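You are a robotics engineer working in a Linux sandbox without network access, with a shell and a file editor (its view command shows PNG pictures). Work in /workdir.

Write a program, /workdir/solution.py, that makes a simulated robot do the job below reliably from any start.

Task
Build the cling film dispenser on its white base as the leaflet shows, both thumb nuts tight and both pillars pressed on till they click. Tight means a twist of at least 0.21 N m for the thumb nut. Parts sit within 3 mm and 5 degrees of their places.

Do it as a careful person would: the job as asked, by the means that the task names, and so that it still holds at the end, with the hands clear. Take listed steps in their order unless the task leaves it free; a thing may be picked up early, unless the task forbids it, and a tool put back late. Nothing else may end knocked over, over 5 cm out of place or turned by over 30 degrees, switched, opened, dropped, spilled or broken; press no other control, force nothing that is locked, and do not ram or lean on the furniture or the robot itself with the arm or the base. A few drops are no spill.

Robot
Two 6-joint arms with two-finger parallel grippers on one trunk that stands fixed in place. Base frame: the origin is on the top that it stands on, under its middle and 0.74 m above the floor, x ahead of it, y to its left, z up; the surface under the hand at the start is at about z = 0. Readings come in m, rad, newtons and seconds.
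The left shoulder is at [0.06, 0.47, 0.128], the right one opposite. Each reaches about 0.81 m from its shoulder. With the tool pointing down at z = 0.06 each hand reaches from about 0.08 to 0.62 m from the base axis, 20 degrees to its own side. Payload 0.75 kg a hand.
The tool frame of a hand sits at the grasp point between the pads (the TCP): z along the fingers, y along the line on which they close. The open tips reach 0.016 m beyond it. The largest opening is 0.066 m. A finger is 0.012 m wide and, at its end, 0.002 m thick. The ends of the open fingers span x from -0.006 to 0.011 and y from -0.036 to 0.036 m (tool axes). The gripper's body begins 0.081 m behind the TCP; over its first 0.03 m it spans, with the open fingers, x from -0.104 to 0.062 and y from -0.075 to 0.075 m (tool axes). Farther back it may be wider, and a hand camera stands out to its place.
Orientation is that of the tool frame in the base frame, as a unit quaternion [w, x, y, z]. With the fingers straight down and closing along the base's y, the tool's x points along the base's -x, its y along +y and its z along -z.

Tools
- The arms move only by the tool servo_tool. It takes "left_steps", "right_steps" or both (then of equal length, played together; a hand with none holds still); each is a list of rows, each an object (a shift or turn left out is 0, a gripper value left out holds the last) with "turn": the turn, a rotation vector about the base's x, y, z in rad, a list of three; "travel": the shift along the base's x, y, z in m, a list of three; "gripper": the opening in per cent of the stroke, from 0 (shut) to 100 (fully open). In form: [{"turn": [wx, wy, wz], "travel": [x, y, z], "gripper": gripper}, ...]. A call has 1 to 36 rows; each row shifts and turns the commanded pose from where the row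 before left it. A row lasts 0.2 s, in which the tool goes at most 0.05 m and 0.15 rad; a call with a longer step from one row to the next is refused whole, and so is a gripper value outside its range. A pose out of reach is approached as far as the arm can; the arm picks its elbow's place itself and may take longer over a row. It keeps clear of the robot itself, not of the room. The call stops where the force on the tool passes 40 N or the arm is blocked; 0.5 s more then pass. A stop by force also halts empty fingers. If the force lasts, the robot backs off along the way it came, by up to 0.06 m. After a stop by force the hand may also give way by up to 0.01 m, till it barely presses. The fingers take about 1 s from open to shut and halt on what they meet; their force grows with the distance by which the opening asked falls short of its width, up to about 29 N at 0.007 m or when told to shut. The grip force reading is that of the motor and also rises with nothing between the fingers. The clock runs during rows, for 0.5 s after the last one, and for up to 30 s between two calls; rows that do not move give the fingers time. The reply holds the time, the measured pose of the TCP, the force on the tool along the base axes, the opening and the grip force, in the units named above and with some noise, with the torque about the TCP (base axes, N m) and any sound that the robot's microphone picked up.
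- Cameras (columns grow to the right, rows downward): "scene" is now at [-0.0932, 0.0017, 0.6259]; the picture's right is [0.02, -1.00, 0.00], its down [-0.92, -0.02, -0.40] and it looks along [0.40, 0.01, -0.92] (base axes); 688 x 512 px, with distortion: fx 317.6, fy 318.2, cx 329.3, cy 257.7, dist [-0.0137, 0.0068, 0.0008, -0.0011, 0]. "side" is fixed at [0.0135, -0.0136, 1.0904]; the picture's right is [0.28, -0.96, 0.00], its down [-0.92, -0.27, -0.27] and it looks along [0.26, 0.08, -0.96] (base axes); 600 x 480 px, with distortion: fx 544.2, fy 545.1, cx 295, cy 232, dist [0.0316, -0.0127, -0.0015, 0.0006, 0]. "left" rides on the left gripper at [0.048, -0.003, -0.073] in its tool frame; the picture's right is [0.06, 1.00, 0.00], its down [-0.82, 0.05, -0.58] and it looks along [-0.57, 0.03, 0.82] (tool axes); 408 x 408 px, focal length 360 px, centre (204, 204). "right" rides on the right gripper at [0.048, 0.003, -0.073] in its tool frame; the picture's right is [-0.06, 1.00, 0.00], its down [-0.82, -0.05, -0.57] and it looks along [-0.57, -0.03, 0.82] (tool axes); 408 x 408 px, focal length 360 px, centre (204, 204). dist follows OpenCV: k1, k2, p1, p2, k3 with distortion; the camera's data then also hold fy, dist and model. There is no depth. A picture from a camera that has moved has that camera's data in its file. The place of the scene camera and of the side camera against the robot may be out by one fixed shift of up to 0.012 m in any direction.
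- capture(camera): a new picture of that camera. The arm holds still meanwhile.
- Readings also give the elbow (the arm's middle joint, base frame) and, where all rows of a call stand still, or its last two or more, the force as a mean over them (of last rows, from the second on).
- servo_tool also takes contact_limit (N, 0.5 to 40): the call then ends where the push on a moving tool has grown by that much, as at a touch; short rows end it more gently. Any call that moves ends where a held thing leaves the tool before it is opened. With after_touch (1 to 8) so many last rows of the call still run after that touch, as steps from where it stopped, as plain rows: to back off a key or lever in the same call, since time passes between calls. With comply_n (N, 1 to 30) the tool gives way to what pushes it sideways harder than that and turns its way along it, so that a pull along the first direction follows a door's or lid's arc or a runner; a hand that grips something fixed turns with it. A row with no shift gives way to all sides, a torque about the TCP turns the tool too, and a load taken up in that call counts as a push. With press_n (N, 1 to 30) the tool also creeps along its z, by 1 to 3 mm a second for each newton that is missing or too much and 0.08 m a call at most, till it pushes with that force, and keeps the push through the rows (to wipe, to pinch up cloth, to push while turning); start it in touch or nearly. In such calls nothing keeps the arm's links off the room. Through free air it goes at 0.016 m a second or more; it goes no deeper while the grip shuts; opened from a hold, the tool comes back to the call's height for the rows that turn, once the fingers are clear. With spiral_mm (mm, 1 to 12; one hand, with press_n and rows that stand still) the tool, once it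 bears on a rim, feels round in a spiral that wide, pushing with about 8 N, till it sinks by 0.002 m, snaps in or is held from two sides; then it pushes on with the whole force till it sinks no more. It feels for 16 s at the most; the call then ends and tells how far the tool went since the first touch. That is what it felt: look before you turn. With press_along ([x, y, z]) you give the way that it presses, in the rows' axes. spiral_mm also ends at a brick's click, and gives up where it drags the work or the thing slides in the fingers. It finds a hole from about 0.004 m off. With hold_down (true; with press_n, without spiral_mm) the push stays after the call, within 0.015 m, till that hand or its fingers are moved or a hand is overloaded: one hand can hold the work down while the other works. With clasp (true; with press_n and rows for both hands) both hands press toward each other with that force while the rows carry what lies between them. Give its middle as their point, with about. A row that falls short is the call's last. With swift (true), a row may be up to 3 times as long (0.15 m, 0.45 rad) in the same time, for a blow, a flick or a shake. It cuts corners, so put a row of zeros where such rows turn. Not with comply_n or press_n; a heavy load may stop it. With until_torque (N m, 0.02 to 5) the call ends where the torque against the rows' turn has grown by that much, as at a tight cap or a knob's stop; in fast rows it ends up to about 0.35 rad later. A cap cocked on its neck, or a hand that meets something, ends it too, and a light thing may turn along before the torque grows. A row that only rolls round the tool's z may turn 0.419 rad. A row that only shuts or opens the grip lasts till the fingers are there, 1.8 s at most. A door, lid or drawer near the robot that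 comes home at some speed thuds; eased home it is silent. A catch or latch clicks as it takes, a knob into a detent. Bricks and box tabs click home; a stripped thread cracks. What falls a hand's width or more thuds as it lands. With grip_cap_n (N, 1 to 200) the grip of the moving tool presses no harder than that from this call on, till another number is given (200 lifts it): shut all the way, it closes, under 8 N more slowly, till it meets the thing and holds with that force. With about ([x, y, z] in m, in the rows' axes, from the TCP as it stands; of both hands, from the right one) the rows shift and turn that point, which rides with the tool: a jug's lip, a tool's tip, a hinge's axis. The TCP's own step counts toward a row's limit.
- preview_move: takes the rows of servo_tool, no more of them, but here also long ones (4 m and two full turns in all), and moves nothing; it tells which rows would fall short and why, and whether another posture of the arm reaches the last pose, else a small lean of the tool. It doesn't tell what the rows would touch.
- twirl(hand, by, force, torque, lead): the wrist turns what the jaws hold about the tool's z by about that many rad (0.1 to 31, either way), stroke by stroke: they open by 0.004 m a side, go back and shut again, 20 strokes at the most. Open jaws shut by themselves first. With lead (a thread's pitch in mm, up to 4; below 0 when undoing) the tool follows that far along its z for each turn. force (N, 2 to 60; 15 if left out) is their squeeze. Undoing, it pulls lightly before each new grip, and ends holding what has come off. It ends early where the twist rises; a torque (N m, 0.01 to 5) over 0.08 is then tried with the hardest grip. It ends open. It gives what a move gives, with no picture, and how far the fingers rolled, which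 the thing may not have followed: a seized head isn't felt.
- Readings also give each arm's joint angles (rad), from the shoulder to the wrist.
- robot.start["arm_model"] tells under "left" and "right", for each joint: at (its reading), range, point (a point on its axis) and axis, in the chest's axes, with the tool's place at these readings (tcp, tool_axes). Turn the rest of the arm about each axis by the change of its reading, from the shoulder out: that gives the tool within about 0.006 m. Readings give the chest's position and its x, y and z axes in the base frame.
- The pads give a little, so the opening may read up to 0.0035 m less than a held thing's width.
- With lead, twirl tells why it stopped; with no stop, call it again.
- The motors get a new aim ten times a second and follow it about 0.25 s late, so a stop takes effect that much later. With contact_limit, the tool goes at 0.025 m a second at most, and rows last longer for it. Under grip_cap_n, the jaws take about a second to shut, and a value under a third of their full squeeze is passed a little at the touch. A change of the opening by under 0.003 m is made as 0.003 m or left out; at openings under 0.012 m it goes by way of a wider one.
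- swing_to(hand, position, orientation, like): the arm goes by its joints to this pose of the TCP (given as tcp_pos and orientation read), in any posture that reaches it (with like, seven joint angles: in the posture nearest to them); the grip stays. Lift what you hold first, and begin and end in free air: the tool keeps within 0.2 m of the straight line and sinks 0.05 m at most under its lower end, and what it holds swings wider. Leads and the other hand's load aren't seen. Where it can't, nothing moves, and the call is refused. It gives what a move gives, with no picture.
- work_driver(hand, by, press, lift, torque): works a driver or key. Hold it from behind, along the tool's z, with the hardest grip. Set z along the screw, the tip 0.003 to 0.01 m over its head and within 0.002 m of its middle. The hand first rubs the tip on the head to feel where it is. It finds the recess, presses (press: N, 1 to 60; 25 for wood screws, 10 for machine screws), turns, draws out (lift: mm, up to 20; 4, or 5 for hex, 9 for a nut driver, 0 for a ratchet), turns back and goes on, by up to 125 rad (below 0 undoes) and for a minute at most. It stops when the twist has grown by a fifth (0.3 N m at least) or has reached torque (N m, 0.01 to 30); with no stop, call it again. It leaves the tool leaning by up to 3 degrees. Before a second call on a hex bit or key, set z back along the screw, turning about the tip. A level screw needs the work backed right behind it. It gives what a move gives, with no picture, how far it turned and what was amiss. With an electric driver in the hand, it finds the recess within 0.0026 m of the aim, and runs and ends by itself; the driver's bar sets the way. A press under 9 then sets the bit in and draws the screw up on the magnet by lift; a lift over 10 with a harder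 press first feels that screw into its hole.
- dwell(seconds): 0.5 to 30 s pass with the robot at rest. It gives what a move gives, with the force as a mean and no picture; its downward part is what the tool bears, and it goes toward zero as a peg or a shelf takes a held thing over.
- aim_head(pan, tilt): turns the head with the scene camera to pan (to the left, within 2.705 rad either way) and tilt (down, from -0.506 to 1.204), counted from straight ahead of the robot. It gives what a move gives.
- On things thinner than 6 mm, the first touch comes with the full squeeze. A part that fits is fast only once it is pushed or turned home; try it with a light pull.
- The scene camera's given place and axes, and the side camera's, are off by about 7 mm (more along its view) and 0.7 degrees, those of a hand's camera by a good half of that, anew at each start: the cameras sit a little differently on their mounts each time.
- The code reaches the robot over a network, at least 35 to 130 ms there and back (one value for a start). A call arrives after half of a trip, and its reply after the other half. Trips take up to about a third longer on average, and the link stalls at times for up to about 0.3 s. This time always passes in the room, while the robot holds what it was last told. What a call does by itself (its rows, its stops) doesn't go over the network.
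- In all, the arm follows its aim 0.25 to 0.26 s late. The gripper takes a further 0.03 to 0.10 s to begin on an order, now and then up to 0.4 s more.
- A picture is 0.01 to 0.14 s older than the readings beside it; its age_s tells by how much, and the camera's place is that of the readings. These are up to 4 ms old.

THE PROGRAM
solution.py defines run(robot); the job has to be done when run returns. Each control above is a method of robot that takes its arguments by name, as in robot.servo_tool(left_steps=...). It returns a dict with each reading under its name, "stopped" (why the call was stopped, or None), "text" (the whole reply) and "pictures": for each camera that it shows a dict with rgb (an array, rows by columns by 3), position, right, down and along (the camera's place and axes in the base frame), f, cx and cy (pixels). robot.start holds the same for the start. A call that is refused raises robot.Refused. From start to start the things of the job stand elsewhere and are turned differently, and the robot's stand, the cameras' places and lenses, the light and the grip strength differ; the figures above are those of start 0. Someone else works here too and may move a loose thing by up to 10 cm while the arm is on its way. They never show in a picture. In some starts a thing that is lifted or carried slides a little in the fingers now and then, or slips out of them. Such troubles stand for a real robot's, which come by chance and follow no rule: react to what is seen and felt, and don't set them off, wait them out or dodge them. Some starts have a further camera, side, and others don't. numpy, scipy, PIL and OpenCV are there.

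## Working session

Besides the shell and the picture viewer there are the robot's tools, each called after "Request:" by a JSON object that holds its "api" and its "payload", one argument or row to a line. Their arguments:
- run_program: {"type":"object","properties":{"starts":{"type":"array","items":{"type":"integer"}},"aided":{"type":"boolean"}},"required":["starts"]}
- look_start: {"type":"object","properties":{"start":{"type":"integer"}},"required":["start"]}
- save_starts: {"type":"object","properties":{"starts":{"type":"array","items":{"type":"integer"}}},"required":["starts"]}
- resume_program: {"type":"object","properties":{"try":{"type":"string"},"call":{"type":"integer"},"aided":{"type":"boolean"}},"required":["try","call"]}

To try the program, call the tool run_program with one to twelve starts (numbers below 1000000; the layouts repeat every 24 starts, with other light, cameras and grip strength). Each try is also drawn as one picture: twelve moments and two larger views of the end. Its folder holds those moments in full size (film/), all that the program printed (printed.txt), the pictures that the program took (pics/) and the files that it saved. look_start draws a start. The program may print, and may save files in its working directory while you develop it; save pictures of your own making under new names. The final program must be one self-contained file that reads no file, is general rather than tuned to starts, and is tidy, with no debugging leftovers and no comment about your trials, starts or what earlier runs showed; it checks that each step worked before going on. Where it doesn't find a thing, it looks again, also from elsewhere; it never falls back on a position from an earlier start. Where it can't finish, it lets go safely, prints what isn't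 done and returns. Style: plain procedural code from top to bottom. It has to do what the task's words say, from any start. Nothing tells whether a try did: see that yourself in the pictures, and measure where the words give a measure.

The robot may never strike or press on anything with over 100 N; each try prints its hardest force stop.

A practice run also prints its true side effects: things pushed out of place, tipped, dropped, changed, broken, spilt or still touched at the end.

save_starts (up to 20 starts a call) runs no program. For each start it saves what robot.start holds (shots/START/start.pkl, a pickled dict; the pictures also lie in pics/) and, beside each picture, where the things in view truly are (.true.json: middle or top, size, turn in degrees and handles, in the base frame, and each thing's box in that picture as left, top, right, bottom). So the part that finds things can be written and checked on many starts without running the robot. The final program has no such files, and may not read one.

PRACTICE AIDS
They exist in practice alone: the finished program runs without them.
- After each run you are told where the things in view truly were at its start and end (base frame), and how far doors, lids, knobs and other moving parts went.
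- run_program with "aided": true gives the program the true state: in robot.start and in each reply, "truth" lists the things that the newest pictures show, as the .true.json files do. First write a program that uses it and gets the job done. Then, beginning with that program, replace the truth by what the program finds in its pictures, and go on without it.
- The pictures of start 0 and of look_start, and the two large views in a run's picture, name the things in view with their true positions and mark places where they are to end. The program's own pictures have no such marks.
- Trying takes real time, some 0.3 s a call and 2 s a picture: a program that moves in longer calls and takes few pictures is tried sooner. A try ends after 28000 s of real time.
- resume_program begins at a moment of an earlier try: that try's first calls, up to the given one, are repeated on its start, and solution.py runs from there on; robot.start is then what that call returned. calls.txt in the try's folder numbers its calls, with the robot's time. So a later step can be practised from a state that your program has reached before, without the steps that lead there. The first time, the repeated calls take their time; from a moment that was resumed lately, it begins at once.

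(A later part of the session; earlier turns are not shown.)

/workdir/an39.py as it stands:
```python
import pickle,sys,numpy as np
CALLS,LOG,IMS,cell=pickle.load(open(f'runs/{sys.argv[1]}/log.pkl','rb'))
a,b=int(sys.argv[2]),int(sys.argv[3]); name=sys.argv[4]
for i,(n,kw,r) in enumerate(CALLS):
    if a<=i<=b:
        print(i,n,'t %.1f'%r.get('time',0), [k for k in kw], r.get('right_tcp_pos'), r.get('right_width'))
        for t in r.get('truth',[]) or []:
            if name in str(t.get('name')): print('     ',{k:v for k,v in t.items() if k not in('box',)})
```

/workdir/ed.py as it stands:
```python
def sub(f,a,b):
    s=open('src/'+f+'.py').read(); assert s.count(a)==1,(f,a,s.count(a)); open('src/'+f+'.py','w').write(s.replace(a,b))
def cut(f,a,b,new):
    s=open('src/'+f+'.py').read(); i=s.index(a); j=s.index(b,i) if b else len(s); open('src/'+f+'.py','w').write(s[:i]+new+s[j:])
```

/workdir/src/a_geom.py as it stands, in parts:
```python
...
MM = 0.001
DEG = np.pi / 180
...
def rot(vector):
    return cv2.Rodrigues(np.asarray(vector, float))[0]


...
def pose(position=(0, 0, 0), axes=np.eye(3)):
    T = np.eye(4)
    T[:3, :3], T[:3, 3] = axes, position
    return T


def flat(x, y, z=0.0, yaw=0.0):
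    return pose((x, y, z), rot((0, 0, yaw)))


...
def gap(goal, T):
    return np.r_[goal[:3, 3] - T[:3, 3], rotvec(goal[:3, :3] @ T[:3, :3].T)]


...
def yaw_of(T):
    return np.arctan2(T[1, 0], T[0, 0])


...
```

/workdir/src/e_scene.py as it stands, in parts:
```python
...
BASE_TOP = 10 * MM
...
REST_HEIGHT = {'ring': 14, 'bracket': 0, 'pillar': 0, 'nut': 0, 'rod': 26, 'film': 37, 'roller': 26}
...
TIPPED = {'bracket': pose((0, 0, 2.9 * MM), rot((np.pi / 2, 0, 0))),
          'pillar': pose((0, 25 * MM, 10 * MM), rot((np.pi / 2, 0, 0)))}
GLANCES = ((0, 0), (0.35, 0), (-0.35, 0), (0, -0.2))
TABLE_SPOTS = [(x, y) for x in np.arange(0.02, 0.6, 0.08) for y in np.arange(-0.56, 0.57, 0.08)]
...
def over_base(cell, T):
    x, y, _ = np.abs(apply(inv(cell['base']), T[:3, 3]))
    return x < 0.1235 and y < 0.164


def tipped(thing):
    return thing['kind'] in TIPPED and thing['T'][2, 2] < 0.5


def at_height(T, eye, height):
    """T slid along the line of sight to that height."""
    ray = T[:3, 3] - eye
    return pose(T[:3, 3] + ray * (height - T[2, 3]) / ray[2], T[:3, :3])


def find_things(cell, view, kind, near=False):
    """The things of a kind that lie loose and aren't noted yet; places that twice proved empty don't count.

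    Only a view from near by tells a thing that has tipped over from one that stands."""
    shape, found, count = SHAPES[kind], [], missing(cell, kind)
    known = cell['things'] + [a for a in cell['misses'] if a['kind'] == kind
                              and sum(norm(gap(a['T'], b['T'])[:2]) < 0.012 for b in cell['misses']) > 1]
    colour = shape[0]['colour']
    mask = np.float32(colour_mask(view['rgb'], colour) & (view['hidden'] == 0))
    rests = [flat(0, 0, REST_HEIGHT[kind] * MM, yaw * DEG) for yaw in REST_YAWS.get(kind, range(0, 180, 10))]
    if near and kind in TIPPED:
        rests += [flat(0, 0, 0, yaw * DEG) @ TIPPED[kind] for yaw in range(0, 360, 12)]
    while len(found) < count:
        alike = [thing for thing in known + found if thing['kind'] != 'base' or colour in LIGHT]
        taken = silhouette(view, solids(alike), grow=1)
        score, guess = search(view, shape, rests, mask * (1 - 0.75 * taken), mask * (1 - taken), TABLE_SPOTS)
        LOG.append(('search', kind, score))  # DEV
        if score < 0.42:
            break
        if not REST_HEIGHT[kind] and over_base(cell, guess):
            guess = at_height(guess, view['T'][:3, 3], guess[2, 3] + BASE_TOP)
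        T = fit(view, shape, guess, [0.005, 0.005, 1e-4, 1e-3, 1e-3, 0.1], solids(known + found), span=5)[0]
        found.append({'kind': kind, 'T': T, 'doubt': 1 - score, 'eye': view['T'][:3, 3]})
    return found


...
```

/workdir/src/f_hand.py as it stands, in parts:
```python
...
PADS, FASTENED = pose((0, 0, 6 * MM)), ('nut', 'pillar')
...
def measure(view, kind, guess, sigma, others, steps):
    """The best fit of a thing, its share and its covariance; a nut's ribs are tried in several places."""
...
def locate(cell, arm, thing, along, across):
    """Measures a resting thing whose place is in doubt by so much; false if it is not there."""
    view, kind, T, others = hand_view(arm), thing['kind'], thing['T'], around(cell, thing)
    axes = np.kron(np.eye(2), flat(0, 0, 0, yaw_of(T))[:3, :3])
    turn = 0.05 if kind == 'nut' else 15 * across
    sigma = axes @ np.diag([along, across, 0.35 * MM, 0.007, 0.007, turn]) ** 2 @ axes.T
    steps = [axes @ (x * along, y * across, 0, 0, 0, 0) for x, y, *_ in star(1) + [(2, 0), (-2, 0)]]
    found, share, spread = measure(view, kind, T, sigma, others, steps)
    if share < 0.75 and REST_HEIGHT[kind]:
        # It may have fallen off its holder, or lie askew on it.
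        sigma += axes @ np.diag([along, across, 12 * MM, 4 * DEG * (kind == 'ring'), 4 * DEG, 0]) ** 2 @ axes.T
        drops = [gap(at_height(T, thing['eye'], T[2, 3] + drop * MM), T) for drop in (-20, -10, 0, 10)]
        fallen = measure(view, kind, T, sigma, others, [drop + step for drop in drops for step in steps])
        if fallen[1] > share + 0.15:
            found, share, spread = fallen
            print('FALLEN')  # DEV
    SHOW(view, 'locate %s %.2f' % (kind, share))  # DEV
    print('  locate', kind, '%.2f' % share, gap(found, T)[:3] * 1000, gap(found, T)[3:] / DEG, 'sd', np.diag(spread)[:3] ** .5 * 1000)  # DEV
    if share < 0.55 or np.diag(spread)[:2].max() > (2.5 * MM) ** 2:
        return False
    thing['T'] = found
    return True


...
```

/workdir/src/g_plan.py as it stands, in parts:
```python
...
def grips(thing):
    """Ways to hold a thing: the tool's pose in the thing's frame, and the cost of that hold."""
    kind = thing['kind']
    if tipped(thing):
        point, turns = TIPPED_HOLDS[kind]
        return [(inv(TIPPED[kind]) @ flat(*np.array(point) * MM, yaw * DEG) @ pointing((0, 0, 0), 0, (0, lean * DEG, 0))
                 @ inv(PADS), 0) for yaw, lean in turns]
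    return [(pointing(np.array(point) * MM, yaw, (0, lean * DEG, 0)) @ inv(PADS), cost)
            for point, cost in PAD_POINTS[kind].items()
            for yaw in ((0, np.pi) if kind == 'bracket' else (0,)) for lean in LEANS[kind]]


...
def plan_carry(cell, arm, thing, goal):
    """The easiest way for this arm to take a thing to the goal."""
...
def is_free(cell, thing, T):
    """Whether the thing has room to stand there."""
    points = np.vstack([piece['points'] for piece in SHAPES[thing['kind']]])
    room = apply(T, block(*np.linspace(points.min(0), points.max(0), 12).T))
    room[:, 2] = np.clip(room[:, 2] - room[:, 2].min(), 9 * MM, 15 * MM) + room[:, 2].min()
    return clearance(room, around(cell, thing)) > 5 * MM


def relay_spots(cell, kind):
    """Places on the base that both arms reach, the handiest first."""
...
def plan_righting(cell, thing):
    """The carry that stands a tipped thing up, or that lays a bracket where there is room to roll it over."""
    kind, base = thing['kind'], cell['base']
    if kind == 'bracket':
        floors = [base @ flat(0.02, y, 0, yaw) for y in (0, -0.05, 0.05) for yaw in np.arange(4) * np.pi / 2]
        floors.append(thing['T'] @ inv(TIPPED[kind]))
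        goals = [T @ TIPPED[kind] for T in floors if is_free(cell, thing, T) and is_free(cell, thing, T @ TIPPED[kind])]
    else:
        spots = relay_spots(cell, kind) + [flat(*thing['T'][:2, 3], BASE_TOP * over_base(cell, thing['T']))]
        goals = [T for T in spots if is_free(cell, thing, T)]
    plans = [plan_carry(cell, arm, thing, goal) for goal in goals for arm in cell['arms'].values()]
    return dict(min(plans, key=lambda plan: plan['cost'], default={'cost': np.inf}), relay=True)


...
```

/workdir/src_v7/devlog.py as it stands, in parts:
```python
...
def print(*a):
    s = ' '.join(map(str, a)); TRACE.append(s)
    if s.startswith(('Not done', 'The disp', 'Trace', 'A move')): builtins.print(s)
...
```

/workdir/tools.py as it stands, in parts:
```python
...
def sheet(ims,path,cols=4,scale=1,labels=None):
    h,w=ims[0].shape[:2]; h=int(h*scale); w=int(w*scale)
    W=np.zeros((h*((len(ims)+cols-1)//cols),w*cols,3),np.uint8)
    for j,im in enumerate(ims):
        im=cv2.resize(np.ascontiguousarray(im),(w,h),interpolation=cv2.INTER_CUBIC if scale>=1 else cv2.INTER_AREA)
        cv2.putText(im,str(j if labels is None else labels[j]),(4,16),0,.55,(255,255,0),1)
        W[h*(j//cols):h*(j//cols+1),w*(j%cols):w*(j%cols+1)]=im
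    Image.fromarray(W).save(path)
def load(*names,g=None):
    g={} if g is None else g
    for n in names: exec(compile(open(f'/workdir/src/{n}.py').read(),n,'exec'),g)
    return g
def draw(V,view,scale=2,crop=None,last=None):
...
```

View /workdir/runs/027_start5/film.png

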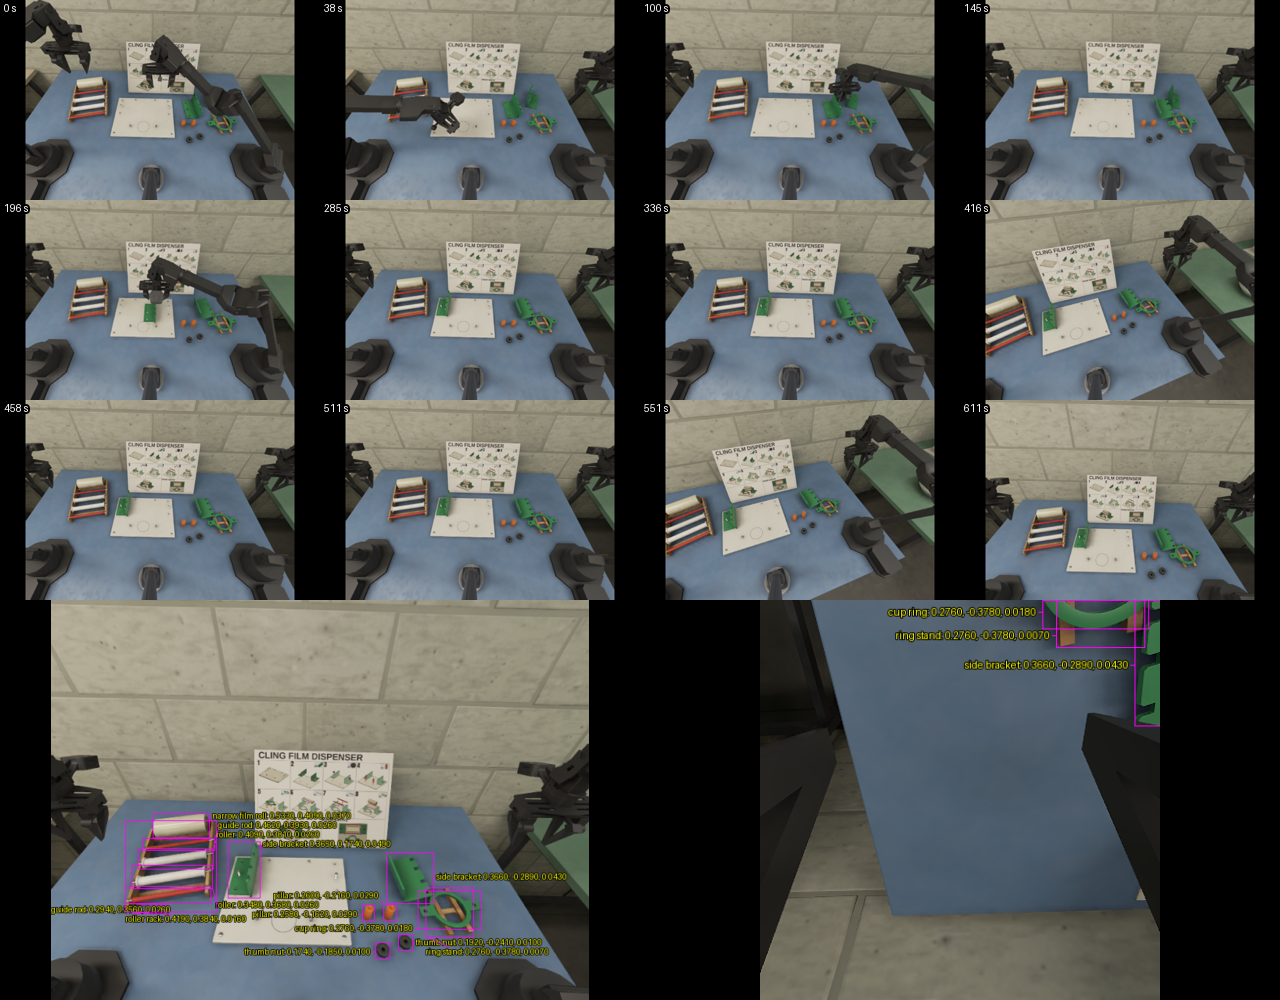

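```bash
cd /workdir && python an39.py 027_start5 44 60 "side bracket" | cut -c1-250; python show.py 1 "027_5/over bracket/0:1" "027_5/locate bracket/1:2" "027_5/locate bracket/4:8"; cat show.py | head -30
```

```text
44 servo_tool t 103.4 ['right_steps'] [0.3671, -0.2453, 0.0746] 0.0185
      {'name': 'side bracket', 'centre': [0.365, -0.217, 0.039], 'size': [0.066, 0.132, 0.078], 'yaw': 98.0, 'tilt': 0, 'foot_top_z': [0.0, 0.078]}
      {'name': 'side bracket', 'centre': [0.434, -0.369, 0.039], 'size': [0.066, 0.132, 0.078], 'yaw': -111.0, 'tilt': 0, 'foot_top_z': [0.0, 0.078]}
45 servo_tool t 104.9 ['right_steps'] [0.3675, -0.2456, 0.0747] 0.0055
      {'name': 'side bracket', 'centre': [0.365, -0.218, 0.039], 'size': [0.066, 0.132, 0.078], 'yaw': 98.0, 'tilt': 0, 'foot_top_z': [0.0, 0.078]}
      {'name': 'side bracket', 'centre': [0.434, -0.369, 0.039], 'size': [0.066, 0.132, 0.078], 'yaw': -111.0, 'tilt': 0, 'foot_top_z': [0.0, 0.078]}
46 capture t 0.0 ['camera'] None None
      {'name': 'side bracket', 'centre': [0.365, -0.218, 0.039], 'size': [0.066, 0.132, 0.078], 'yaw': 98.0, 'tilt': 0, 'foot_top_z': [0.0, 0.078]}
      {'name': 'side bracket', 'centre': [0.434, -0.369, 0.039], 'size': [0.066, 0.132, 0.078], 'yaw': -111.0, 'tilt': 0, 'foot_top_z': [0.0, 0.078]}
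47 servo_tool t 107.6 ['right_steps'] [0.3678, -0.2452, 0.1202] 0.0
      {'name': 'side bracket', 'centre': [0.364, -0.279, 0.049], 'size': [0.066, 0.132, 0.078], 'yaw': 97.0, 'tilt': 58, 'foot_top_z': [0.0, 0.097]}
      {'name': 'side bracket', 'centre': [0.436, -0.377, 0.039], 'size': [0.066, 0.132, 0.078], 'yaw': -105.0, 'tilt': 0, 'foot_top_z': [0.0, 0.078]}
48 servo_tool t 108.5 ['right_steps'] [0.3679, -0.2454, 0.1202] 0.0
      {'name': 'side bracket', 'centre': [0.366, -0.289, 0.044], 'size': [0.066, 0.132, 0.078], 'yaw': 97.0, 'tilt': 72, 'foot_top_z': [0.0, 0.087]}
      {'name': 'side bracket', 'centre': [0.437, -0.381, 0.039], 'size': [0.066, 0.132, 0.078], 'yaw': -102.0, 'tilt': 0, 'foot_top_z': [0.0, 0.078]}
49 servo_tool t 109.8 ['right_steps'] [0.3681, -0.2456, 0.1201] 0.011
      {'name': 'side bracket', 'centre': [0.366, -0.289, 0.044], 'size': [0.066, 0.132, 0.078], 'yaw': 97.0, 'tilt': 72, 'foot_top_z': [0.0, 0.087]}
      {'name': 'side bracket', 'centre': [0.437, -0.381, 0.039], 'size': [0.066, 0.132, 0.078], 'yaw': -102.0, 'tilt': 0, 'foot_top_z': [0.0, 0.078]}
50 servo_tool t 112.8 ['right_steps'] [0.3675, -0.2465, 0.1785] 0.011
      {'name': 'side bracket', 'centre': [0.366, -0.289, 0.044], 'size': [0.066, 0.132, 0.078], 'yaw': 97.0, 'tilt': 72, 'foot_top_z': [0.0, 0.087]}
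      {'name': 'side bracket', 'centre': [0.437, -0.381, 0.039], 'size': [0.066, 0.132, 0.078], 'yaw': -102.0, 'tilt': 0, 'foot_top_z': [0.0, 0.078]}
51 servo_tool t 114.8 ['right_steps'] [0.367, -0.2467, 0.179] 0.0658
      {'name': 'side bracket', 'centre': [0.366, -0.289, 0.044], 'size': [0.066, 0.132, 0.078], 'yaw': 97.0, 'tilt': 72, 'foot_top_z': [0.0, 0.087]}
      {'name': 'side bracket', 'centre': [0.437, -0.381, 0.039], 'size': [0.066, 0.132, 0.078], 'yaw': -102.0, 'tilt': 0, 'foot_top_z': [0.0, 0.078]}
52 servo_tool t 118.1 ['right_steps'] [0.2712, -0.3074, 0.2551] 0.0658
      {'name': 'side bracket', 'centre': [0.366, -0.289, 0.044], 'size': [0.066, 0.132, 0.078], 'yaw': 97.0, 'tilt': 72, 'foot_top_z': [0.0, 0.087]}
      {'name': 'side bracket', 'centre': [0.437, -0.381, 0.039], 'size': [0.066, 0.132, 0.078], 'yaw': -102.0, 'tilt': 0, 'foot_top_z': [0.0, 0.078]}
53 capture t 0.0 ['camera'] None None
      {'name': 'side bracket', 'centre': [0.366, -0.289, 0.044], 'size': [0.066, 0.132, 0.078], 'yaw': 97.0, 'tilt': 72, 'foot_top_z': [0.0, 0.087]}
      {'name': 'side bracket', 'centre': [0.437, -0.381, 0.039], 'size': [0.066, 0.132, 0.078], 'yaw': -102.0, 'tilt': 0, 'foot_top_z': [0.0, 0.078]}
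54 servo_tool t 123.2 ['right_steps'] [0.312, -0.4778, 0.2518] 0.0658
      {'name': 'side bracket', 'centre': [0.366, -0.289, 0.044], 'size': [0.066, 0.132, 0.078], 'yaw': 97.0, 'tilt': 72, 'foot_top_z': [0.0, 0.087]}
      {'name': 'side bracket', 'centre': [0.437, -0.381, 0.039], 'size': [0.066, 0.132, 0.078], 'yaw': -102.0, 'tilt': 0, 'foot_top_z': [0.0, 0.078]}
55 capture t 0.0 ['camera'] None None
      {'name': 'side bracket', 'centre': [0.366, -0.289, 0.044], 'size': [0.066, 0.132, 0.078], 'yaw': 97.0, 'tilt': 72, 'foot_top_z': [0.0, 0.087]}
      {'name': 'side bracket', 'centre': [0.437, -0.381, 0.039], 'size': [0.066, 0.132, 0.078], 'yaw': -102.0, 'tilt': 0, 'foot_top_z': [0.0, 0.078]}
56 servo_tool t 136.1 ['right_steps'] [0.3591, -0.2573, 0.1129] 0.0658
      {'name': 'side bracket', 'centre': [0.366, -0.289, 0.044], 'size': [0.066, 0.132, 0.078], 'yaw': 97.0, 'tilt': 72, 'foot_top_z': [0.0, 0.087]}
      {'name': 'side bracket', 'centre': [0.437, -0.381, 0.039], 'size': [0.066, 0.132, 0.078], 'yaw': -102.0, 'tilt': 0, 'foot_top_z': [0.0, 0.078]}
57 capture t 0.0 ['camera'] None None
      {'name': 'side bracket', 'centre': [0.366, -0.289, 0.044], 'size': [0.066, 0.132, 0.078], 'yaw': 97.0, 'tilt': 72, 'foot_top_z': [0.0, 0.087]}
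      {'name': 'side bracket', 'centre': [0.437, -0.381, 0.039], 'size': [0.066, 0.132, 0.078], 'yaw': -102.0, 'tilt': 0, 'foot_top_z': [0.0, 0.078]}
58 servo_tool t 139.6 ['right_steps'] [0.3579, -0.2572, 0.1734] 0.0658
      {'name': 'side bracket', 'centre': [0.366, -0.289, 0.044], 'size': [0.066, 0.132, 0.078], 'yaw': 97.0, 'tilt': 72, 'foot_top_z': [0.0, 0.087]}
      {'name': 'side bracket', 'centre': [0.437, -0.381, 0.039], 'size': [0.066, 0.132, 0.078], 'yaw': -102.0, 'tilt': 0, 'foot_top_z': [0.0, 0.078]}
59 servo_tool t 140.8 ['right_steps'] [0.3579, -0.2572, 0.1734] 0.0658
      {'name': 'side bracket', 'centre': [0.366, -0.289, 0.044], 'size': [0.066, 0.132, 0.078], 'yaw': 97.0, 'tilt': 72, 'foot_top_z': [0.0, 0.087]}
      {'name': 'side bracket', 'centre': [0.437, -0.381, 0.039], 'size': [0.066, 0.132, 0.078], 'yaw': -102.0, 'tilt': 0, 'foot_top_z': [0.0, 0.078]}
60 servo_tool t 144.7 ['right_steps'] [0.3146, -0.4804, 0.2519] 0.0658
      {'name': 'side bracket', 'centre': [0.366, -0.289, 0.044], 'size': [0.066, 0.132, 0.078], 'yaw': 97.0, 'tilt': 72, 'foot_top_z': [0.0, 0.087]}
      {'name': 'side bracket', 'centre': [0.437, -0.381, 0.039], 'size': [0.066, 0.132, 0.078], 'yaw': -102.0, 'tilt': 0, 'foot_top_z': [0.0, 0.078]}
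from tools import *
V=load('a_geom','c_vision')
ims=[];lab=[]
for spec in sys.argv[2:]:
    run,tags,rng=(spec.split('/')+['0:12'])[:3]
    C,L,I,cell=pickle.load(open(glob.glob(f'runs/{run.replace("_","_start")}/log.pkl')[0],'rb'))
    sel=[x for x in I if any(a in x[1] for a in tags.split(','))]
    a,b=map(int,rng.split(':')); sel=sel[a:b]
    ims+=[cv2.resize(draw(V,x[2],1),(408,408)) for x in sel]; lab+=[f'{run} {x[0]} {x[1]}' for x in sel]
sheet(ims,'v/a.png',cols=min(4,len(ims)),scale=float(sys.argv[1]),labels=lab)
```

View /workdir/v/a.png

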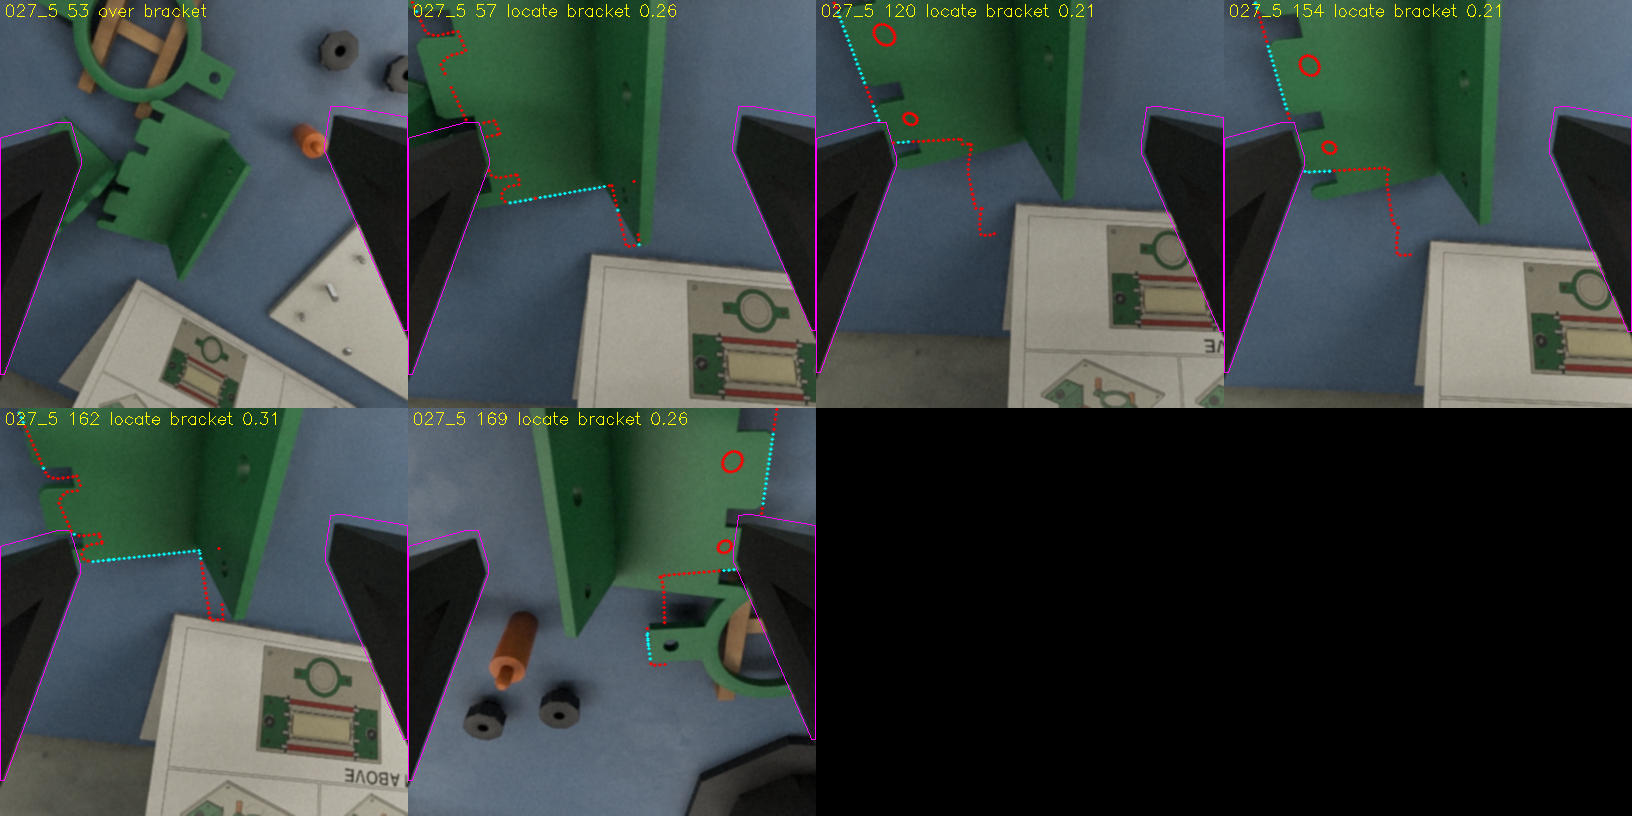

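```bash
cd /workdir && python - <<'E'
from ed import *
sub('e_scene',"""GLANCES = (""","""# The angles (degrees) at which it may be propped up from there by something under it.
PROPS = {'bracket': (0, 15, 32), 'pillar': (0,)}
GLANCES = (""")
sub('e_scene',"""        rests += [flat(0, 0, 0, yaw * DEG) @ TIPPED[kind] for yaw in range(0, 360, 12)]
""","""        rests += [flat(0, 0, 0, yaw * DEG) @ pose(axes=rot((-prop * DEG, 0, 0))) @ TIPPED[kind]
                  for yaw in range(0, 360, 12) for prop in PROPS[kind]]
""")
sub('e_scene',"thing['T'][2, 2] < 0.5","thing['T'][2, 2] < 0.7")
cut('f_hand',"    if share < 0.75 and REST_HEIGHT[kind]:","        if fallen[1] >","""    if share < 0.75 and kind not in FASTENED:
        # It may have fallen off its holder, or lean on something.
        roll = {'ring': 4, 'bracket': 12}.get(kind, 0) * DEG
        sigma += axes @ np.diag([along, across, (12 if REST_HEIGHT[kind] else 4) * MM, roll, 4 * DEG, 0]) ** 2 @ axes.T
        if REST_HEIGHT[kind]:
            falls = [gap(at_height(T, thing['eye'], T[2, 3] + drop * MM), T) for drop in (-20, -10, 0, 10)]
        else:
            falls = [axes @ (0, 0, 0, tilt * DEG, 0, 0) for tilt in (-14, 0, 14)]
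        fallen = measure(view, kind, T, sigma, others, [fall + step for fall in falls for step in steps])
""")
cut('g_plan',"    kind, base = thing['kind'], cell['base']\n    if kind == 'bracket':","    plans = [plan_carry(cell, arm, thing, goal) for goal in goals","""    kind = thing['kind']
    here = flat(*thing['T'][:2, 3], BASE_TOP * over_base(cell, thing['T']), yaw_of(thing['T']))
    if kind == 'bracket':
        floors = [cell['base'] @ flat(0.02, y, 0, yaw) for y in (0, -0.05, 0.05) for yaw in np.arange(4) * np.pi / 2]
        goals = [T @ TIPPED[kind] for T in floors + [here]
                 if is_free(cell, thing, T) and is_free(cell, thing, T @ TIPPED[kind])]
    else:
        goals = [T for T in relay_spots(cell, kind) + [here] if is_free(cell, thing, T)]
""")
E
cat > an44.py <<'E'
from tools import *
import time
run=sys.argv[1]
C,L,I,cell=pickle.load(open(f'runs/{run}/log.pkl','rb'))
OUT=[]
V=load('a_geom','b_shapes','c_vision','d_arm','e_scene','f_hand','g_plan','h_work','i_main',g={'LOG':[],'CALLS':[],'SHOW':lambda v,t:OUT.append((dict(v),t))}); globals().update(V)
np.set_printoptions(linewidth=220,suppress=True,precision=2)
arm=cell['arms']['right']
cell['misses']=[]
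cell['things']=[t for t in cell['things'] if t['kind']!='bracket' or t.get('built')]
print([t['kind'] for t in cell['things']])
locs=[x for x in I if x[1].startswith('locate bracket') and x[0] in (57,162,120,169)]
for n,tag,v in I:
    if tag=='over bracket' and n in (53,124,158,173,207):
        t0=time.time()
        f=find_things(cell,dict(v,rgb=np.float32(v['rgb']*arm['balance'])),'bracket',near=True)
        print(n,[(t['T'][:3,3]*1000,round(yaw_of(t['T'])/DEG),round(np.arccos(t['T'][2,2])/DEG),round(t['doubt'],2)) for t in f],'%.1fs'%(time.time()-t0))
        for m,_,lv in locs if f else []:
            th=dict(f[0]); t0=time.time()
            locate.__globals__['hand_view']=lambda a:dict(lv,rgb=np.float32(lv['rgb']))
            ok=locate(cell,arm,th,8*MM,8*MM)
            print('    ',m,ok,th['T'][:3,3]*1000,round(yaw_of(th['T'])/DEG),round(np.arccos(th['T'][2,2])/DEG),'%.1fs'%(time.time()-t0))
        if f:
            cell['things'].append(f[0]); p=plan_righting(cell,f[0]); cell['things'].pop(); print('plan',p['cost'])
sheet([cv2.resize(draw(V,dict(v,rgb=np.clip(v['rgb'],0,255).astype(np.uint8)),1),(408,408)) for v,t in OUT[:8]],'v/a.png',cols=4,scale=1,labels=[t for v,t in OUT[:8]])
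E
python an44.py 027_start5
```

```text
['robot', 'base', 'leaflet', 'bracket', 'ring', 'pillar', 'pillar', 'nut', 'nut', 'rod', 'rod', 'film', 'roller', 'roller']
53 [(array([ 352.09, -260.85,    2.46]), 3, 58, 0.19)] 3.2s
FALLEN
  locate bracket 0.81 [-2.3   8.59 -0.57] [13.42  1.51  3.89] sd [0.27 0.22 0.53]
     57 True [ 349.78 -252.27    1.89] 7 71 1.7s
FALLEN
  locate bracket 0.88 [-2.63  8.75 -0.12] [13.71  1.51  3.91] sd [0.28 0.18 0.51]
     120 True [ 349.46 -252.11    2.34] 7 72 1.8s
FALLEN
  locate bracket 0.88 [-2.78  8.69 -0.19] [13.67  1.4   3.93] sd [0.26 0.12 0.43]
     162 True [ 349.31 -252.16    2.27] 7 72 1.8s
FALLEN
  locate bracket 0.88 [-2.3   8.46 -0.44] [13.64  1.83  3.88] sd [0.25 0.25 0.58]
     169 True [ 349.79 -252.4     2.02] 7 72 1.9s
plan 9.770655091509346
124 [(array([ 352.83, -258.92,    2.46]), -1, 58, 0.15)] 3.3s
FALLEN
  locate bracket 0.80 [-3.03  6.65 -0.58] [13.46  1.06  7.76] sd [0.27 0.22 0.53]
     57 True [ 349.79 -252.27    1.87] 7 71 1.8s
FALLEN
  locate bracket 0.87 [-3.36  6.81 -0.13] [13.75  1.04  7.78] sd [0.28 0.18 0.51]
     120 True [ 349.47 -252.11    2.33] 7 72 1.7s
FALLEN
  locate bracket 0.88 [-3.51  6.76 -0.2 ] [13.71  0.94  7.8 ] sd [0.26 0.12 0.43]
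     162 True [ 349.31 -252.16    2.26] 7 72 1.7s
FALLEN
  locate bracket 0.88 [-3.03  6.53 -0.43] [13.71  1.37  7.75] sd [0.25 0.25 0.58]
     169 True [ 349.8  -252.39    2.03] 7 72 1.9s
plan 9.780897855749028
158 [(array([ 353.03, -261.18,    2.46]), 3, 58, 0.14)] 3.0s
FALLEN
  locate bracket 0.80 [-3.24  8.9  -0.59] [13.41  1.49  3.98] sd [0.27 0.22 0.53]
     57 True [ 349.79 -252.27    1.86] 7 71 1.7s
FALLEN
  locate bracket 0.88 [-3.58  9.07 -0.11] [13.71  1.51  4.  ] sd [0.28 0.18 0.51]
     120 True [ 349.46 -252.11    2.34] 7 72 1.7s
FALLEN
  locate bracket 0.88 [-3.73  9.02 -0.19] [13.67  1.39  4.01] sd [0.26 0.12 0.43]
     162 True [ 349.31 -252.16    2.26] 7 72 1.6s
FALLEN
  locate bracket 0.88 [-3.24  8.78 -0.44] [13.65  1.83  3.97] sd [0.25 0.25 0.58]
     169 True [ 349.79 -252.4     2.02] 7 72 1.7s
plan 9.770334152582258
173 [(array([ 352.88, -259.26,    2.46]), -1, 58, 0.15)] 3.0s
FALLEN
  locate bracket 0.81 [-3.1   7.18 -0.47] [13.67  1.11  7.64] sd [0.27 0.24 0.56]
     57 True [ 349.77 -252.08    1.99] 7 72 1.7s
FALLEN
  locate bracket 0.87 [-3.41  7.14 -0.14] [13.75  1.06  7.65] sd [0.28 0.18 0.51]
     120 True [ 349.47 -252.11    2.32] 7 72 1.6s
FALLEN
  locate bracket 0.88 [-3.56  7.1  -0.2 ] [13.71  0.96  7.66] sd [0.26 0.12 0.43]
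     162 True [ 349.31 -252.16    2.26] 7 72 1.6s
FALLEN
  locate bracket 0.88 [-3.08  6.87 -0.42] [13.72  1.39  7.61] sd [0.25 0.25 0.58]
     169 True [ 349.8  -252.39    2.04] 7 72 1.7s
plan 9.78056351773505
207 [(array([ 353.09, -259.79,    2.46]), -1, 58, 0.15)] 3.1s
FALLEN
  locate bracket 0.81 [-3.3   7.53 -0.58] [13.47  1.05  7.79] sd [0.27 0.22 0.53]
     57 True [ 349.79 -252.27    1.87] 7 71 1.8s
FALLEN
  locate bracket 0.87 [-3.62  7.68 -0.13] [13.75  1.04  7.81] sd [0.28 0.18 0.51]
     120 True [ 349.46 -252.11    2.33] 7 72 1.7s
FALLEN
  locate bracket 0.88 [-3.77  7.63 -0.2 ] [13.71  0.94  7.82] sd [0.26 0.12 0.43]
     162 True [ 349.31 -252.16    2.26] 7 72 1.7s
FALLEN
  locate bracket 0.88 [-3.29  7.41 -0.43] [13.72  1.37  7.77] sd [0.25 0.25 0.58]
     169 True [ 349.8  -252.39    2.03] 7 72 1.8s
plan 9.780809047480746
```

```bash
cd /workdir && cat > an45.py <<'E'
from tools import *
import time
OUT=[]
V=load('a_geom','b_shapes','c_vision','d_arm','e_scene','f_hand','g_plan','h_work','i_main',g={'LOG':[],'CALLS':[],'SHOW':lambda v,t:OUT.append((dict(v),t)),'print':lambda *a:None}); globals().update({k:v for k,v in V.items() if k!='print'})
np.set_printoptions(linewidth=220,suppress=True,precision=1)
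PROPS['bracket']=eval(sys.argv[1])
for run in sorted(glob.glob('runs/02[23]_*'))+['runs/027_start5']:
    C,L,I,cell=pickle.load(open(f'{run}/log.pkl','rb'))
    if cell is None or 'balance' not in cell['arms']['left']: continue
    cell['misses']=[]
    keep=[t for t in cell['things'] if t['kind'] in('robot','base','leaflet')]
    for k,(n,tag,v) in enumerate(I):
        if tag!='over bracket': continue
        nxt=[x for x in I[k+1:k+2] if x[1].startswith('locate bracket')]
        if not nxt: continue
        side=C[n][1]['camera']; arm=cell['arms'][side]
        tr=[t for t in C[n][2].get('truth',[]) if t['name']=='side bracket']
        cell['things']=list(keep)
        f=find_things(cell,dict(v,rgb=np.float32(v['rgb']*arm['balance'])),'bracket',near=True)
        o=f"{run[5:]} {n} truth {[(t['centre'][:2],t['tilt']) for t in tr]} "
        for th in f:
            o+=' | %s tilt %d doubt %.2f'%(th['T'][:2,3]*1000,round(np.arccos(th['T'][2,2])/DEG),th['doubt'])
            if tipped(th) and th['doubt']<0.4:
                lv=nxt[0][2]; locate.__globals__['hand_view']=lambda a:dict(lv,rgb=np.float32(lv['rgb']))
                ok=locate(cell,arm,th,8*MM,8*MM); o+=' -> %s %s %d'%(ok,OUT[-1][1][-4:],round(np.arccos(th['T'][2,2])/DEG))
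        print(o,flush=True)
E
python an45.py "(0,15,32)" > v/p1.txt & python an45.py "(0,18)" > v/p2.txt; wait; cat v/p1.txt; echo; cat v/p2.txt
```

```text
022_start15 58 truth [([0.326, -0.257], 0), ([0.424, -0.377], 0)]  | [ 338.5 -285.5] tilt 0 doubt 0.16 | [ 446.  -348.9] tilt 0 doubt 0.27
022_start15 108 truth [([0.364, 0.107], 90), ([0.424, -0.377], 0)]  | [373.  152.7] tilt 75 doubt 0.13 -> True 0.83 89
022_start15 141 truth [([0.33, 0.112], 90), ([0.424, -0.377], 0)]  | [340.4 153.7] tilt 90 doubt 0.05 -> True 0.82 90
022_start15 180 truth [([0.33, 0.063], 90), ([0.424, -0.377], 0)]  | [339.3 104.3] tilt 90 doubt 0.02 -> True 0.83 90
022_start15 211 truth [([0.329, 0.114], 90), ([0.424, -0.377], 0)]  | [338.7 155.8] tilt 90 doubt 0.03 -> True 0.83 90
022_start2 43 truth [([0.332, -0.17], 0), ([0.45, -0.358], 0)]  | [ 334. -207.] tilt 0 doubt 0.07 | [ 456.7 -298.3] tilt 0 doubt 0.48
022_start2 65 truth [([0.338, -0.175], 0), ([0.45, -0.358], 0)]  | [ 338.6 -211. ] tilt 0 doubt 0.02
022_start2 108 truth [([0.358, 0.105], 90), ([0.45, -0.358], 0)]  | [353.2 144. ] tilt 75 doubt 0.18 -> True 0.80 90
022_start2 142 truth [([0.329, 0.113], 90), ([0.45, -0.358], 0)]  | [335.2 145. ] tilt 90 doubt 0.03 -> True 0.88 90
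022_start2 176 truth [([0.331, 0.062], 90), ([0.45, -0.358], 0)]  | [338.3  94.6] tilt 90 doubt 0.04 -> True 0.83 90
022_start21 58 truth [([0.365, -0.264], 90), ([0.506, -0.301], 0)]  | [ 497.6 -277.1] tilt 0 doubt 0.14 | [ 372.4 -225.4] tilt 90 doubt 0.15 -> True 0.90 90
022_start21 90 truth [([0.363, -0.214], 90), ([0.506, -0.301], 0)]  | [ 370.8 -175.1] tilt 90 doubt 0.12 -> True 0.87 90 | [ 497.5 -277. ] tilt 0 doubt 0.22
022_start21 128 truth [([0.33, -0.011], 90), ([0.506, -0.301], 0)]  | [341.7 -50.3] tilt 90 doubt 0.02 -> True 0.89 90 | [ 282.6 -415. ] tilt 90 doubt 0.03 -> False 0.00 90
022_start21 159 truth [([0.33, -0.013], 90), ([0.506, -0.301], 0)]  | [341.2 -52.2] tilt 90 doubt 0.04 -> True 0.84 90 | [ 281.2 -410.3] tilt 0 doubt 0.09
022_start21 168 truth [([0.33, -0.013], 90), ([0.506, -0.301], 0)]  | [340.8 -52.1] tilt 90 doubt 0.03 -> True 0.86 90 | [ 252.8 -324.8] tilt 90 doubt 0.44
022_start21 176 truth [([0.33, -0.013], 90), ([0.506, -0.301], 0)]  | [341.2 -52.6] tilt 90 doubt 0.04 -> False 0.00 90 | [ 251.8 -325.4] tilt 90 doubt 0.39 -> False 0.00 90
022_start34 58 truth [([0.367, -0.168], 0), ([0.471, -0.304], 0)]  | [ 375.1 -207.3] tilt 0 doubt 0.18
022_start34 103 truth [([0.367, 0.223], 0), ([0.471, -0.304], 0)]  | [365.8 181.9] tilt 0 doubt 0.03
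022_start34 126 truth [([0.384, 0.125], 90), ([0.471, -0.304], 0)]  | [374.7 151.1] tilt 90 doubt 0.12 -> True 0.79 90
022_start34 160 truth [([0.33, 0.163], 90), ([0.471, -0.304], 0)]  | [329.4 190.4] tilt 90 doubt 0.04 -> True 0.83 90
022_start34 193 truth [([0.329, 0.162], 90), ([0.471, -0.304], 0)]  | [328.3 190.4] tilt 90 doubt 0.03 -> True 0.88 90
022_start34 201 truth [([0.329, 0.162], 90), ([0.471, -0.304], 0)]  | [328.5 189.8] tilt 90 doubt 0.06 -> True 0.79 90
023_start15 57 truth [([0.355, -0.268], 90), ([0.424, -0.372], 0)]  | [ 364.  -227.7] tilt 90 doubt 0.03 -> True 0.92 90
023_start15 111 truth [([0.346, 0.099], 90), ([0.424, -0.372], 0)]  | [356.8 139.7] tilt 90 doubt 0.04 -> True 0.82 90
023_start15 184 truth [([0.365, 0.173], 0), ([0.473, -0.296], 90)]  | [ 460.4 -328.1] tilt 90 doubt 0.11 -> True 0.81 90 | [ 272.5 -341.5] tilt 90 doubt 0.51
023_start2 57 truth [([0.358, -0.217], 0), ([0.45, -0.358], 0)]  | [ 360.4 -253.2] tilt 0 doubt 0.08 | [ 455.  -300.3] tilt 0 doubt 0.48
023_start2 65 truth [([0.277, -0.17], 0), ([0.45, -0.358], 0)]  | [ 302.1 -219.9] tilt 90 doubt 0.42 | [ 324.4 -455.4] tilt 90 doubt 0.57
023_start2 112 truth [([0.366, 0.173], 0), ([0.45, -0.358], 0)]  | [365.5 171.9] tilt 58 doubt 0.24 -> False 0.34 58
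023_start2 161 truth [([0.366, 0.173], 0), ([0.454, -0.355], 0)]  | [ 471.7 -334.2] tilt 0 doubt 0.05
023_start21 58 truth [([0.366, -0.263], 90), ([0.43, -0.347], 0)]  | [ 367.5 -226.2] tilt 90 doubt 0.04 -> True 0.90 90 | [ 423.1 -322.4] tilt 0 doubt 0.41
023_start21 133 truth [([0.362, 0.088], 90), ([0.43, -0.347], 0)]  | [373.5 125.7] tilt 90 doubt 0.23 -> True 0.81 89
023_start21 208 truth [([0.367, 0.173], 0), ([0.422, -0.335], 0)]  | [ 419.1 -307.7] tilt 0 doubt 0.04
023_start34 59 truth [([0.368, -0.228], 90), ([0.472, -0.307], 0)]  | [ 361.9 -215.2] tilt 75 doubt 0.21 -> True 0.90 91
023_start34 110 truth [([0.369, 0.149], 90), ([0.472, -0.308], 0)]  | [366.4 181.5] tilt 75 doubt 0.14 -> True 0.85 90
023_start34 184 truth [([0.366, 0.223], 0), ([0.475, -0.297], 0)]  | [ 482.5 -278.4] tilt 0 doubt 0.07
027_start5 53 truth [([0.366, -0.289], 72), ([0.437, -0.381], 0)]  | [ 352.1 -260.9] tilt 58 doubt 0.20 -> True 0.81 71
027_start5 149 truth [([0.366, -0.289], 72), ([0.365, 0.174], 0)]  | [432.2 225.7] tilt 90 doubt 0.02 -> False 0.00 90 | [ 352.8 -254.8] tilt 58 doubt 0.20 -> True 0.84 72
027_start5 158 truth [([0.366, -0.289], 72), ([0.365, 0.174], 0)]  | [ 353.1 -261. ] tilt 58 doubt 0.16 -> True 0.88 72
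027_start5 198 truth [([0.366, -0.289], 72), ([0.365, 0.174], 0)]  | [359.9 149.9] tilt 75 doubt 0.03 -> False 0.00 75 | [ 351.1 -252.2] tilt 58 doubt 0.21 -> True 0.89 72
027_start5 207 truth [([0.366, -0.289], 72), ([0.365, 0.174], 0)]  | [ 353.4 -259.7] tilt 58 doubt 0.16 -> True 0.84 72 | [ 252.  -386.7] tilt 90 doubt 0.57
027_start5 249 truth [([0.366, -0.289], 72), ([0.365, 0.174], 0)]  | [431.8 225.3] tilt 90 doubt 0.03 -> False 0.55 90 | [ 352.3 -255.9] tilt 58 doubt 0.19 -> False 0.00 58

022_start15 58 truth [([0.326, -0.257], 0), ([0.424, -0.377], 0)]  | [ 338.5 -285.5] tilt 0 doubt 0.16 | [ 446.  -348.9] tilt 0 doubt 0.27
022_start15 108 truth [([0.364, 0.107], 90), ([0.424, -0.377], 0)]  | [372.4 150.7] tilt 72 doubt 0.15 -> True 0.83 89
022_start15 141 truth [([0.33, 0.112], 90), ([0.424, -0.377], 0)]  | [340.4 153.7] tilt 90 doubt 0.05 -> True 0.82 90
022_start15 180 truth [([0.33, 0.063], 90), ([0.424, -0.377], 0)]  | [339.3 104.3] tilt 90 doubt 0.02 -> True 0.83 90
022_start15 211 truth [([0.329, 0.114], 90), ([0.424, -0.377], 0)]  | [338.7 155.8] tilt 90 doubt 0.03 -> True 0.83 90
022_start2 43 truth [([0.332, -0.17], 0), ([0.45, -0.358], 0)]  | [ 334. -207.] tilt 0 doubt 0.07 | [ 456.7 -298.3] tilt 0 doubt 0.48
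022_start2 65 truth [([0.338, -0.175], 0), ([0.45, -0.358], 0)]  | [ 338.6 -211. ] tilt 0 doubt 0.02
022_start2 108 truth [([0.358, 0.105], 90), ([0.45, -0.358], 0)]  | [360.3 137.2] tilt 90 doubt 0.18 -> True 0.78 90
022_start2 142 truth [([0.329, 0.113], 90), ([0.45, -0.358], 0)]  | [335.2 145. ] tilt 90 doubt 0.03 -> True 0.88 90
022_start2 176 truth [([0.331, 0.062], 90), ([0.45, -0.358], 0)]  | [338.3  94.6] tilt 90 doubt 0.04 -> True 0.83 90
022_start21 58 truth [([0.365, -0.264], 90), ([0.506, -0.301], 0)]  | [ 497.6 -277.1] tilt 0 doubt 0.14 | [ 372.4 -225.4] tilt 90 doubt 0.15 -> True 0.90 90
022_start21 90 truth [([0.363, -0.214], 90), ([0.506, -0.301], 0)]  | [ 370.8 -175.1] tilt 90 doubt 0.12 -> True 0.87 90 | [ 497.5 -277. ] tilt 0 doubt 0.22
022_start21 128 truth [([0.33, -0.011], 90), ([0.506, -0.301], 0)]  | [341.7 -50.3] tilt 90 doubt 0.02 -> True 0.89 90 | [ 282.6 -415. ] tilt 90 doubt 0.03 -> False 0.00 90
022_start21 159 truth [([0.33, -0.013], 90), ([0.506, -0.301], 0)]  | [ 271.6 -416.7] tilt 90 doubt 0.02 -> False 0.00 90 | [341.2 -52.2] tilt 90 doubt 0.04 -> True 0.84 90
022_start21 168 truth [([0.33, -0.013], 90), ([0.506, -0.301], 0)]  | [340.8 -52.1] tilt 90 doubt 0.03 -> True 0.86 90 | [ 252.8 -324.8] tilt 90 doubt 0.44
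022_start21 176 truth [([0.33, -0.013], 90), ([0.506, -0.301], 0)]  | [341.2 -52.6] tilt 90 doubt 0.04 -> False 0.00 90 | [ 251.8 -325.4] tilt 90 doubt 0.39 -> False 0.00 90
022_start34 58 truth [([0.367, -0.168], 0), ([0.471, -0.304], 0)]  | [ 375.1 -207.3] tilt 0 doubt 0.18
022_start34 103 truth [([0.367, 0.223], 0), ([0.471, -0.304], 0)]  | [365.8 181.9] tilt 0 doubt 0.03
022_start34 126 truth [([0.384, 0.125], 90), ([0.471, -0.304], 0)]  | [374.7 151.1] tilt 90 doubt 0.12 -> True 0.79 90
022_start34 160 truth [([0.33, 0.163], 90), ([0.471, -0.304], 0)]  | [329.4 190.4] tilt 90 doubt 0.04 -> True 0.83 90
022_start34 193 truth [([0.329, 0.162], 90), ([0.471, -0.304], 0)]  | [328.3 190.4] tilt 90 doubt 0.03 -> True 0.88 90
022_start34 201 truth [([0.329, 0.162], 90), ([0.471, -0.304], 0)]  | [328.5 189.8] tilt 90 doubt 0.06 -> True 0.79 90
023_start15 57 truth [([0.355, -0.268], 90), ([0.424, -0.372], 0)]  | [ 364.  -227.7] tilt 90 doubt 0.03 -> True 0.92 90
023_start15 111 truth [([0.346, 0.099], 90), ([0.424, -0.372], 0)]  | [356.8 139.7] tilt 90 doubt 0.04 -> True 0.82 90
023_start15 184 truth [([0.365, 0.173], 0), ([0.473, -0.296], 90)]  | [ 460.4 -328.1] tilt 90 doubt 0.11 -> True 0.81 90 | [ 272.5 -341.5] tilt 90 doubt 0.51
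023_start2 57 truth [([0.358, -0.217], 0), ([0.45, -0.358], 0)]  | [ 360.4 -253.2] tilt 0 doubt 0.08 | [ 455.  -300.3] tilt 0 doubt 0.48
023_start2 65 truth [([0.277, -0.17], 0), ([0.45, -0.358], 0)]  | [ 296.  -213.8] tilt 90 doubt 0.35 -> False 0.54 90 | [ 324.4 -455.4] tilt 90 doubt 0.57
023_start2 112 truth [([0.366, 0.173], 0), ([0.45, -0.358], 0)]  | [366.3 147.6] tilt 72 doubt 0.27 -> True 0.72 91
023_start2 161 truth [([0.366, 0.173], 0), ([0.454, -0.355], 0)]  | [ 471.7 -334.2] tilt 0 doubt 0.05
023_start21 58 truth [([0.366, -0.263], 90), ([0.43, -0.347], 0)]  | [ 367.5 -226.2] tilt 90 doubt 0.04 -> True 0.90 90 | [ 423.1 -322.4] tilt 0 doubt 0.41
023_start21 133 truth [([0.362, 0.088], 90), ([0.43, -0.347], 0)]  | [373.5 125.7] tilt 90 doubt 0.23 -> True 0.81 89
023_start21 208 truth [([0.367, 0.173], 0), ([0.422, -0.335], 0)]  | [ 419.1 -307.7] tilt 0 doubt 0.04
023_start34 59 truth [([0.368, -0.228], 90), ([0.472, -0.307], 0)]  | [ 362.3 -217.6] tilt 72 doubt 0.24 -> True 0.89 90
023_start34 110 truth [([0.369, 0.149], 90), ([0.472, -0.308], 0)]  | [366.7 179.2] tilt 72 doubt 0.15 -> True 0.95 91
023_start34 184 truth [([0.366, 0.223], 0), ([0.475, -0.297], 0)]  | [ 482.5 -278.4] tilt 0 doubt 0.07
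027_start5 53 truth [([0.366, -0.289], 72), ([0.437, -0.381], 0)]  | [ 349.8 -252.1] tilt 72 doubt 0.23 -> True 0.78 72
027_start5 149 truth [([0.366, -0.289], 72), ([0.365, 0.174], 0)]  | [358.8 153.5] tilt 0 doubt 0.00 | [ 359.6 -247.1] tilt 72 doubt 0.19 -> True 0.81 72
027_start5 158 truth [([0.366, -0.289], 72), ([0.365, 0.174], 0)]  | [ 350.5 -251.8] tilt 72 doubt 0.20 -> True 0.88 72
027_start5 198 truth [([0.366, -0.289], 72), ([0.365, 0.174], 0)]  | [421.7 222.2] tilt 0 doubt 0.03 | [ 358.7 -246.8] tilt 72 doubt 0.19 -> True 0.90 72
027_start5 207 truth [([0.366, -0.289], 72), ([0.365, 0.174], 0)]  | [ 350.1 -251.9] tilt 72 doubt 0.20 -> True 0.85 72 | [ 252.  -386.7] tilt 90 doubt 0.57
027_start5 249 truth [([0.366, -0.289], 72), ([0.365, 0.174], 0)]  | [431.8 225.3] tilt 90 doubt 0.03 -> False 0.55 90 | [ 359.  -247.1] tilt 72 doubt 0.21 -> False 0.00 72
```

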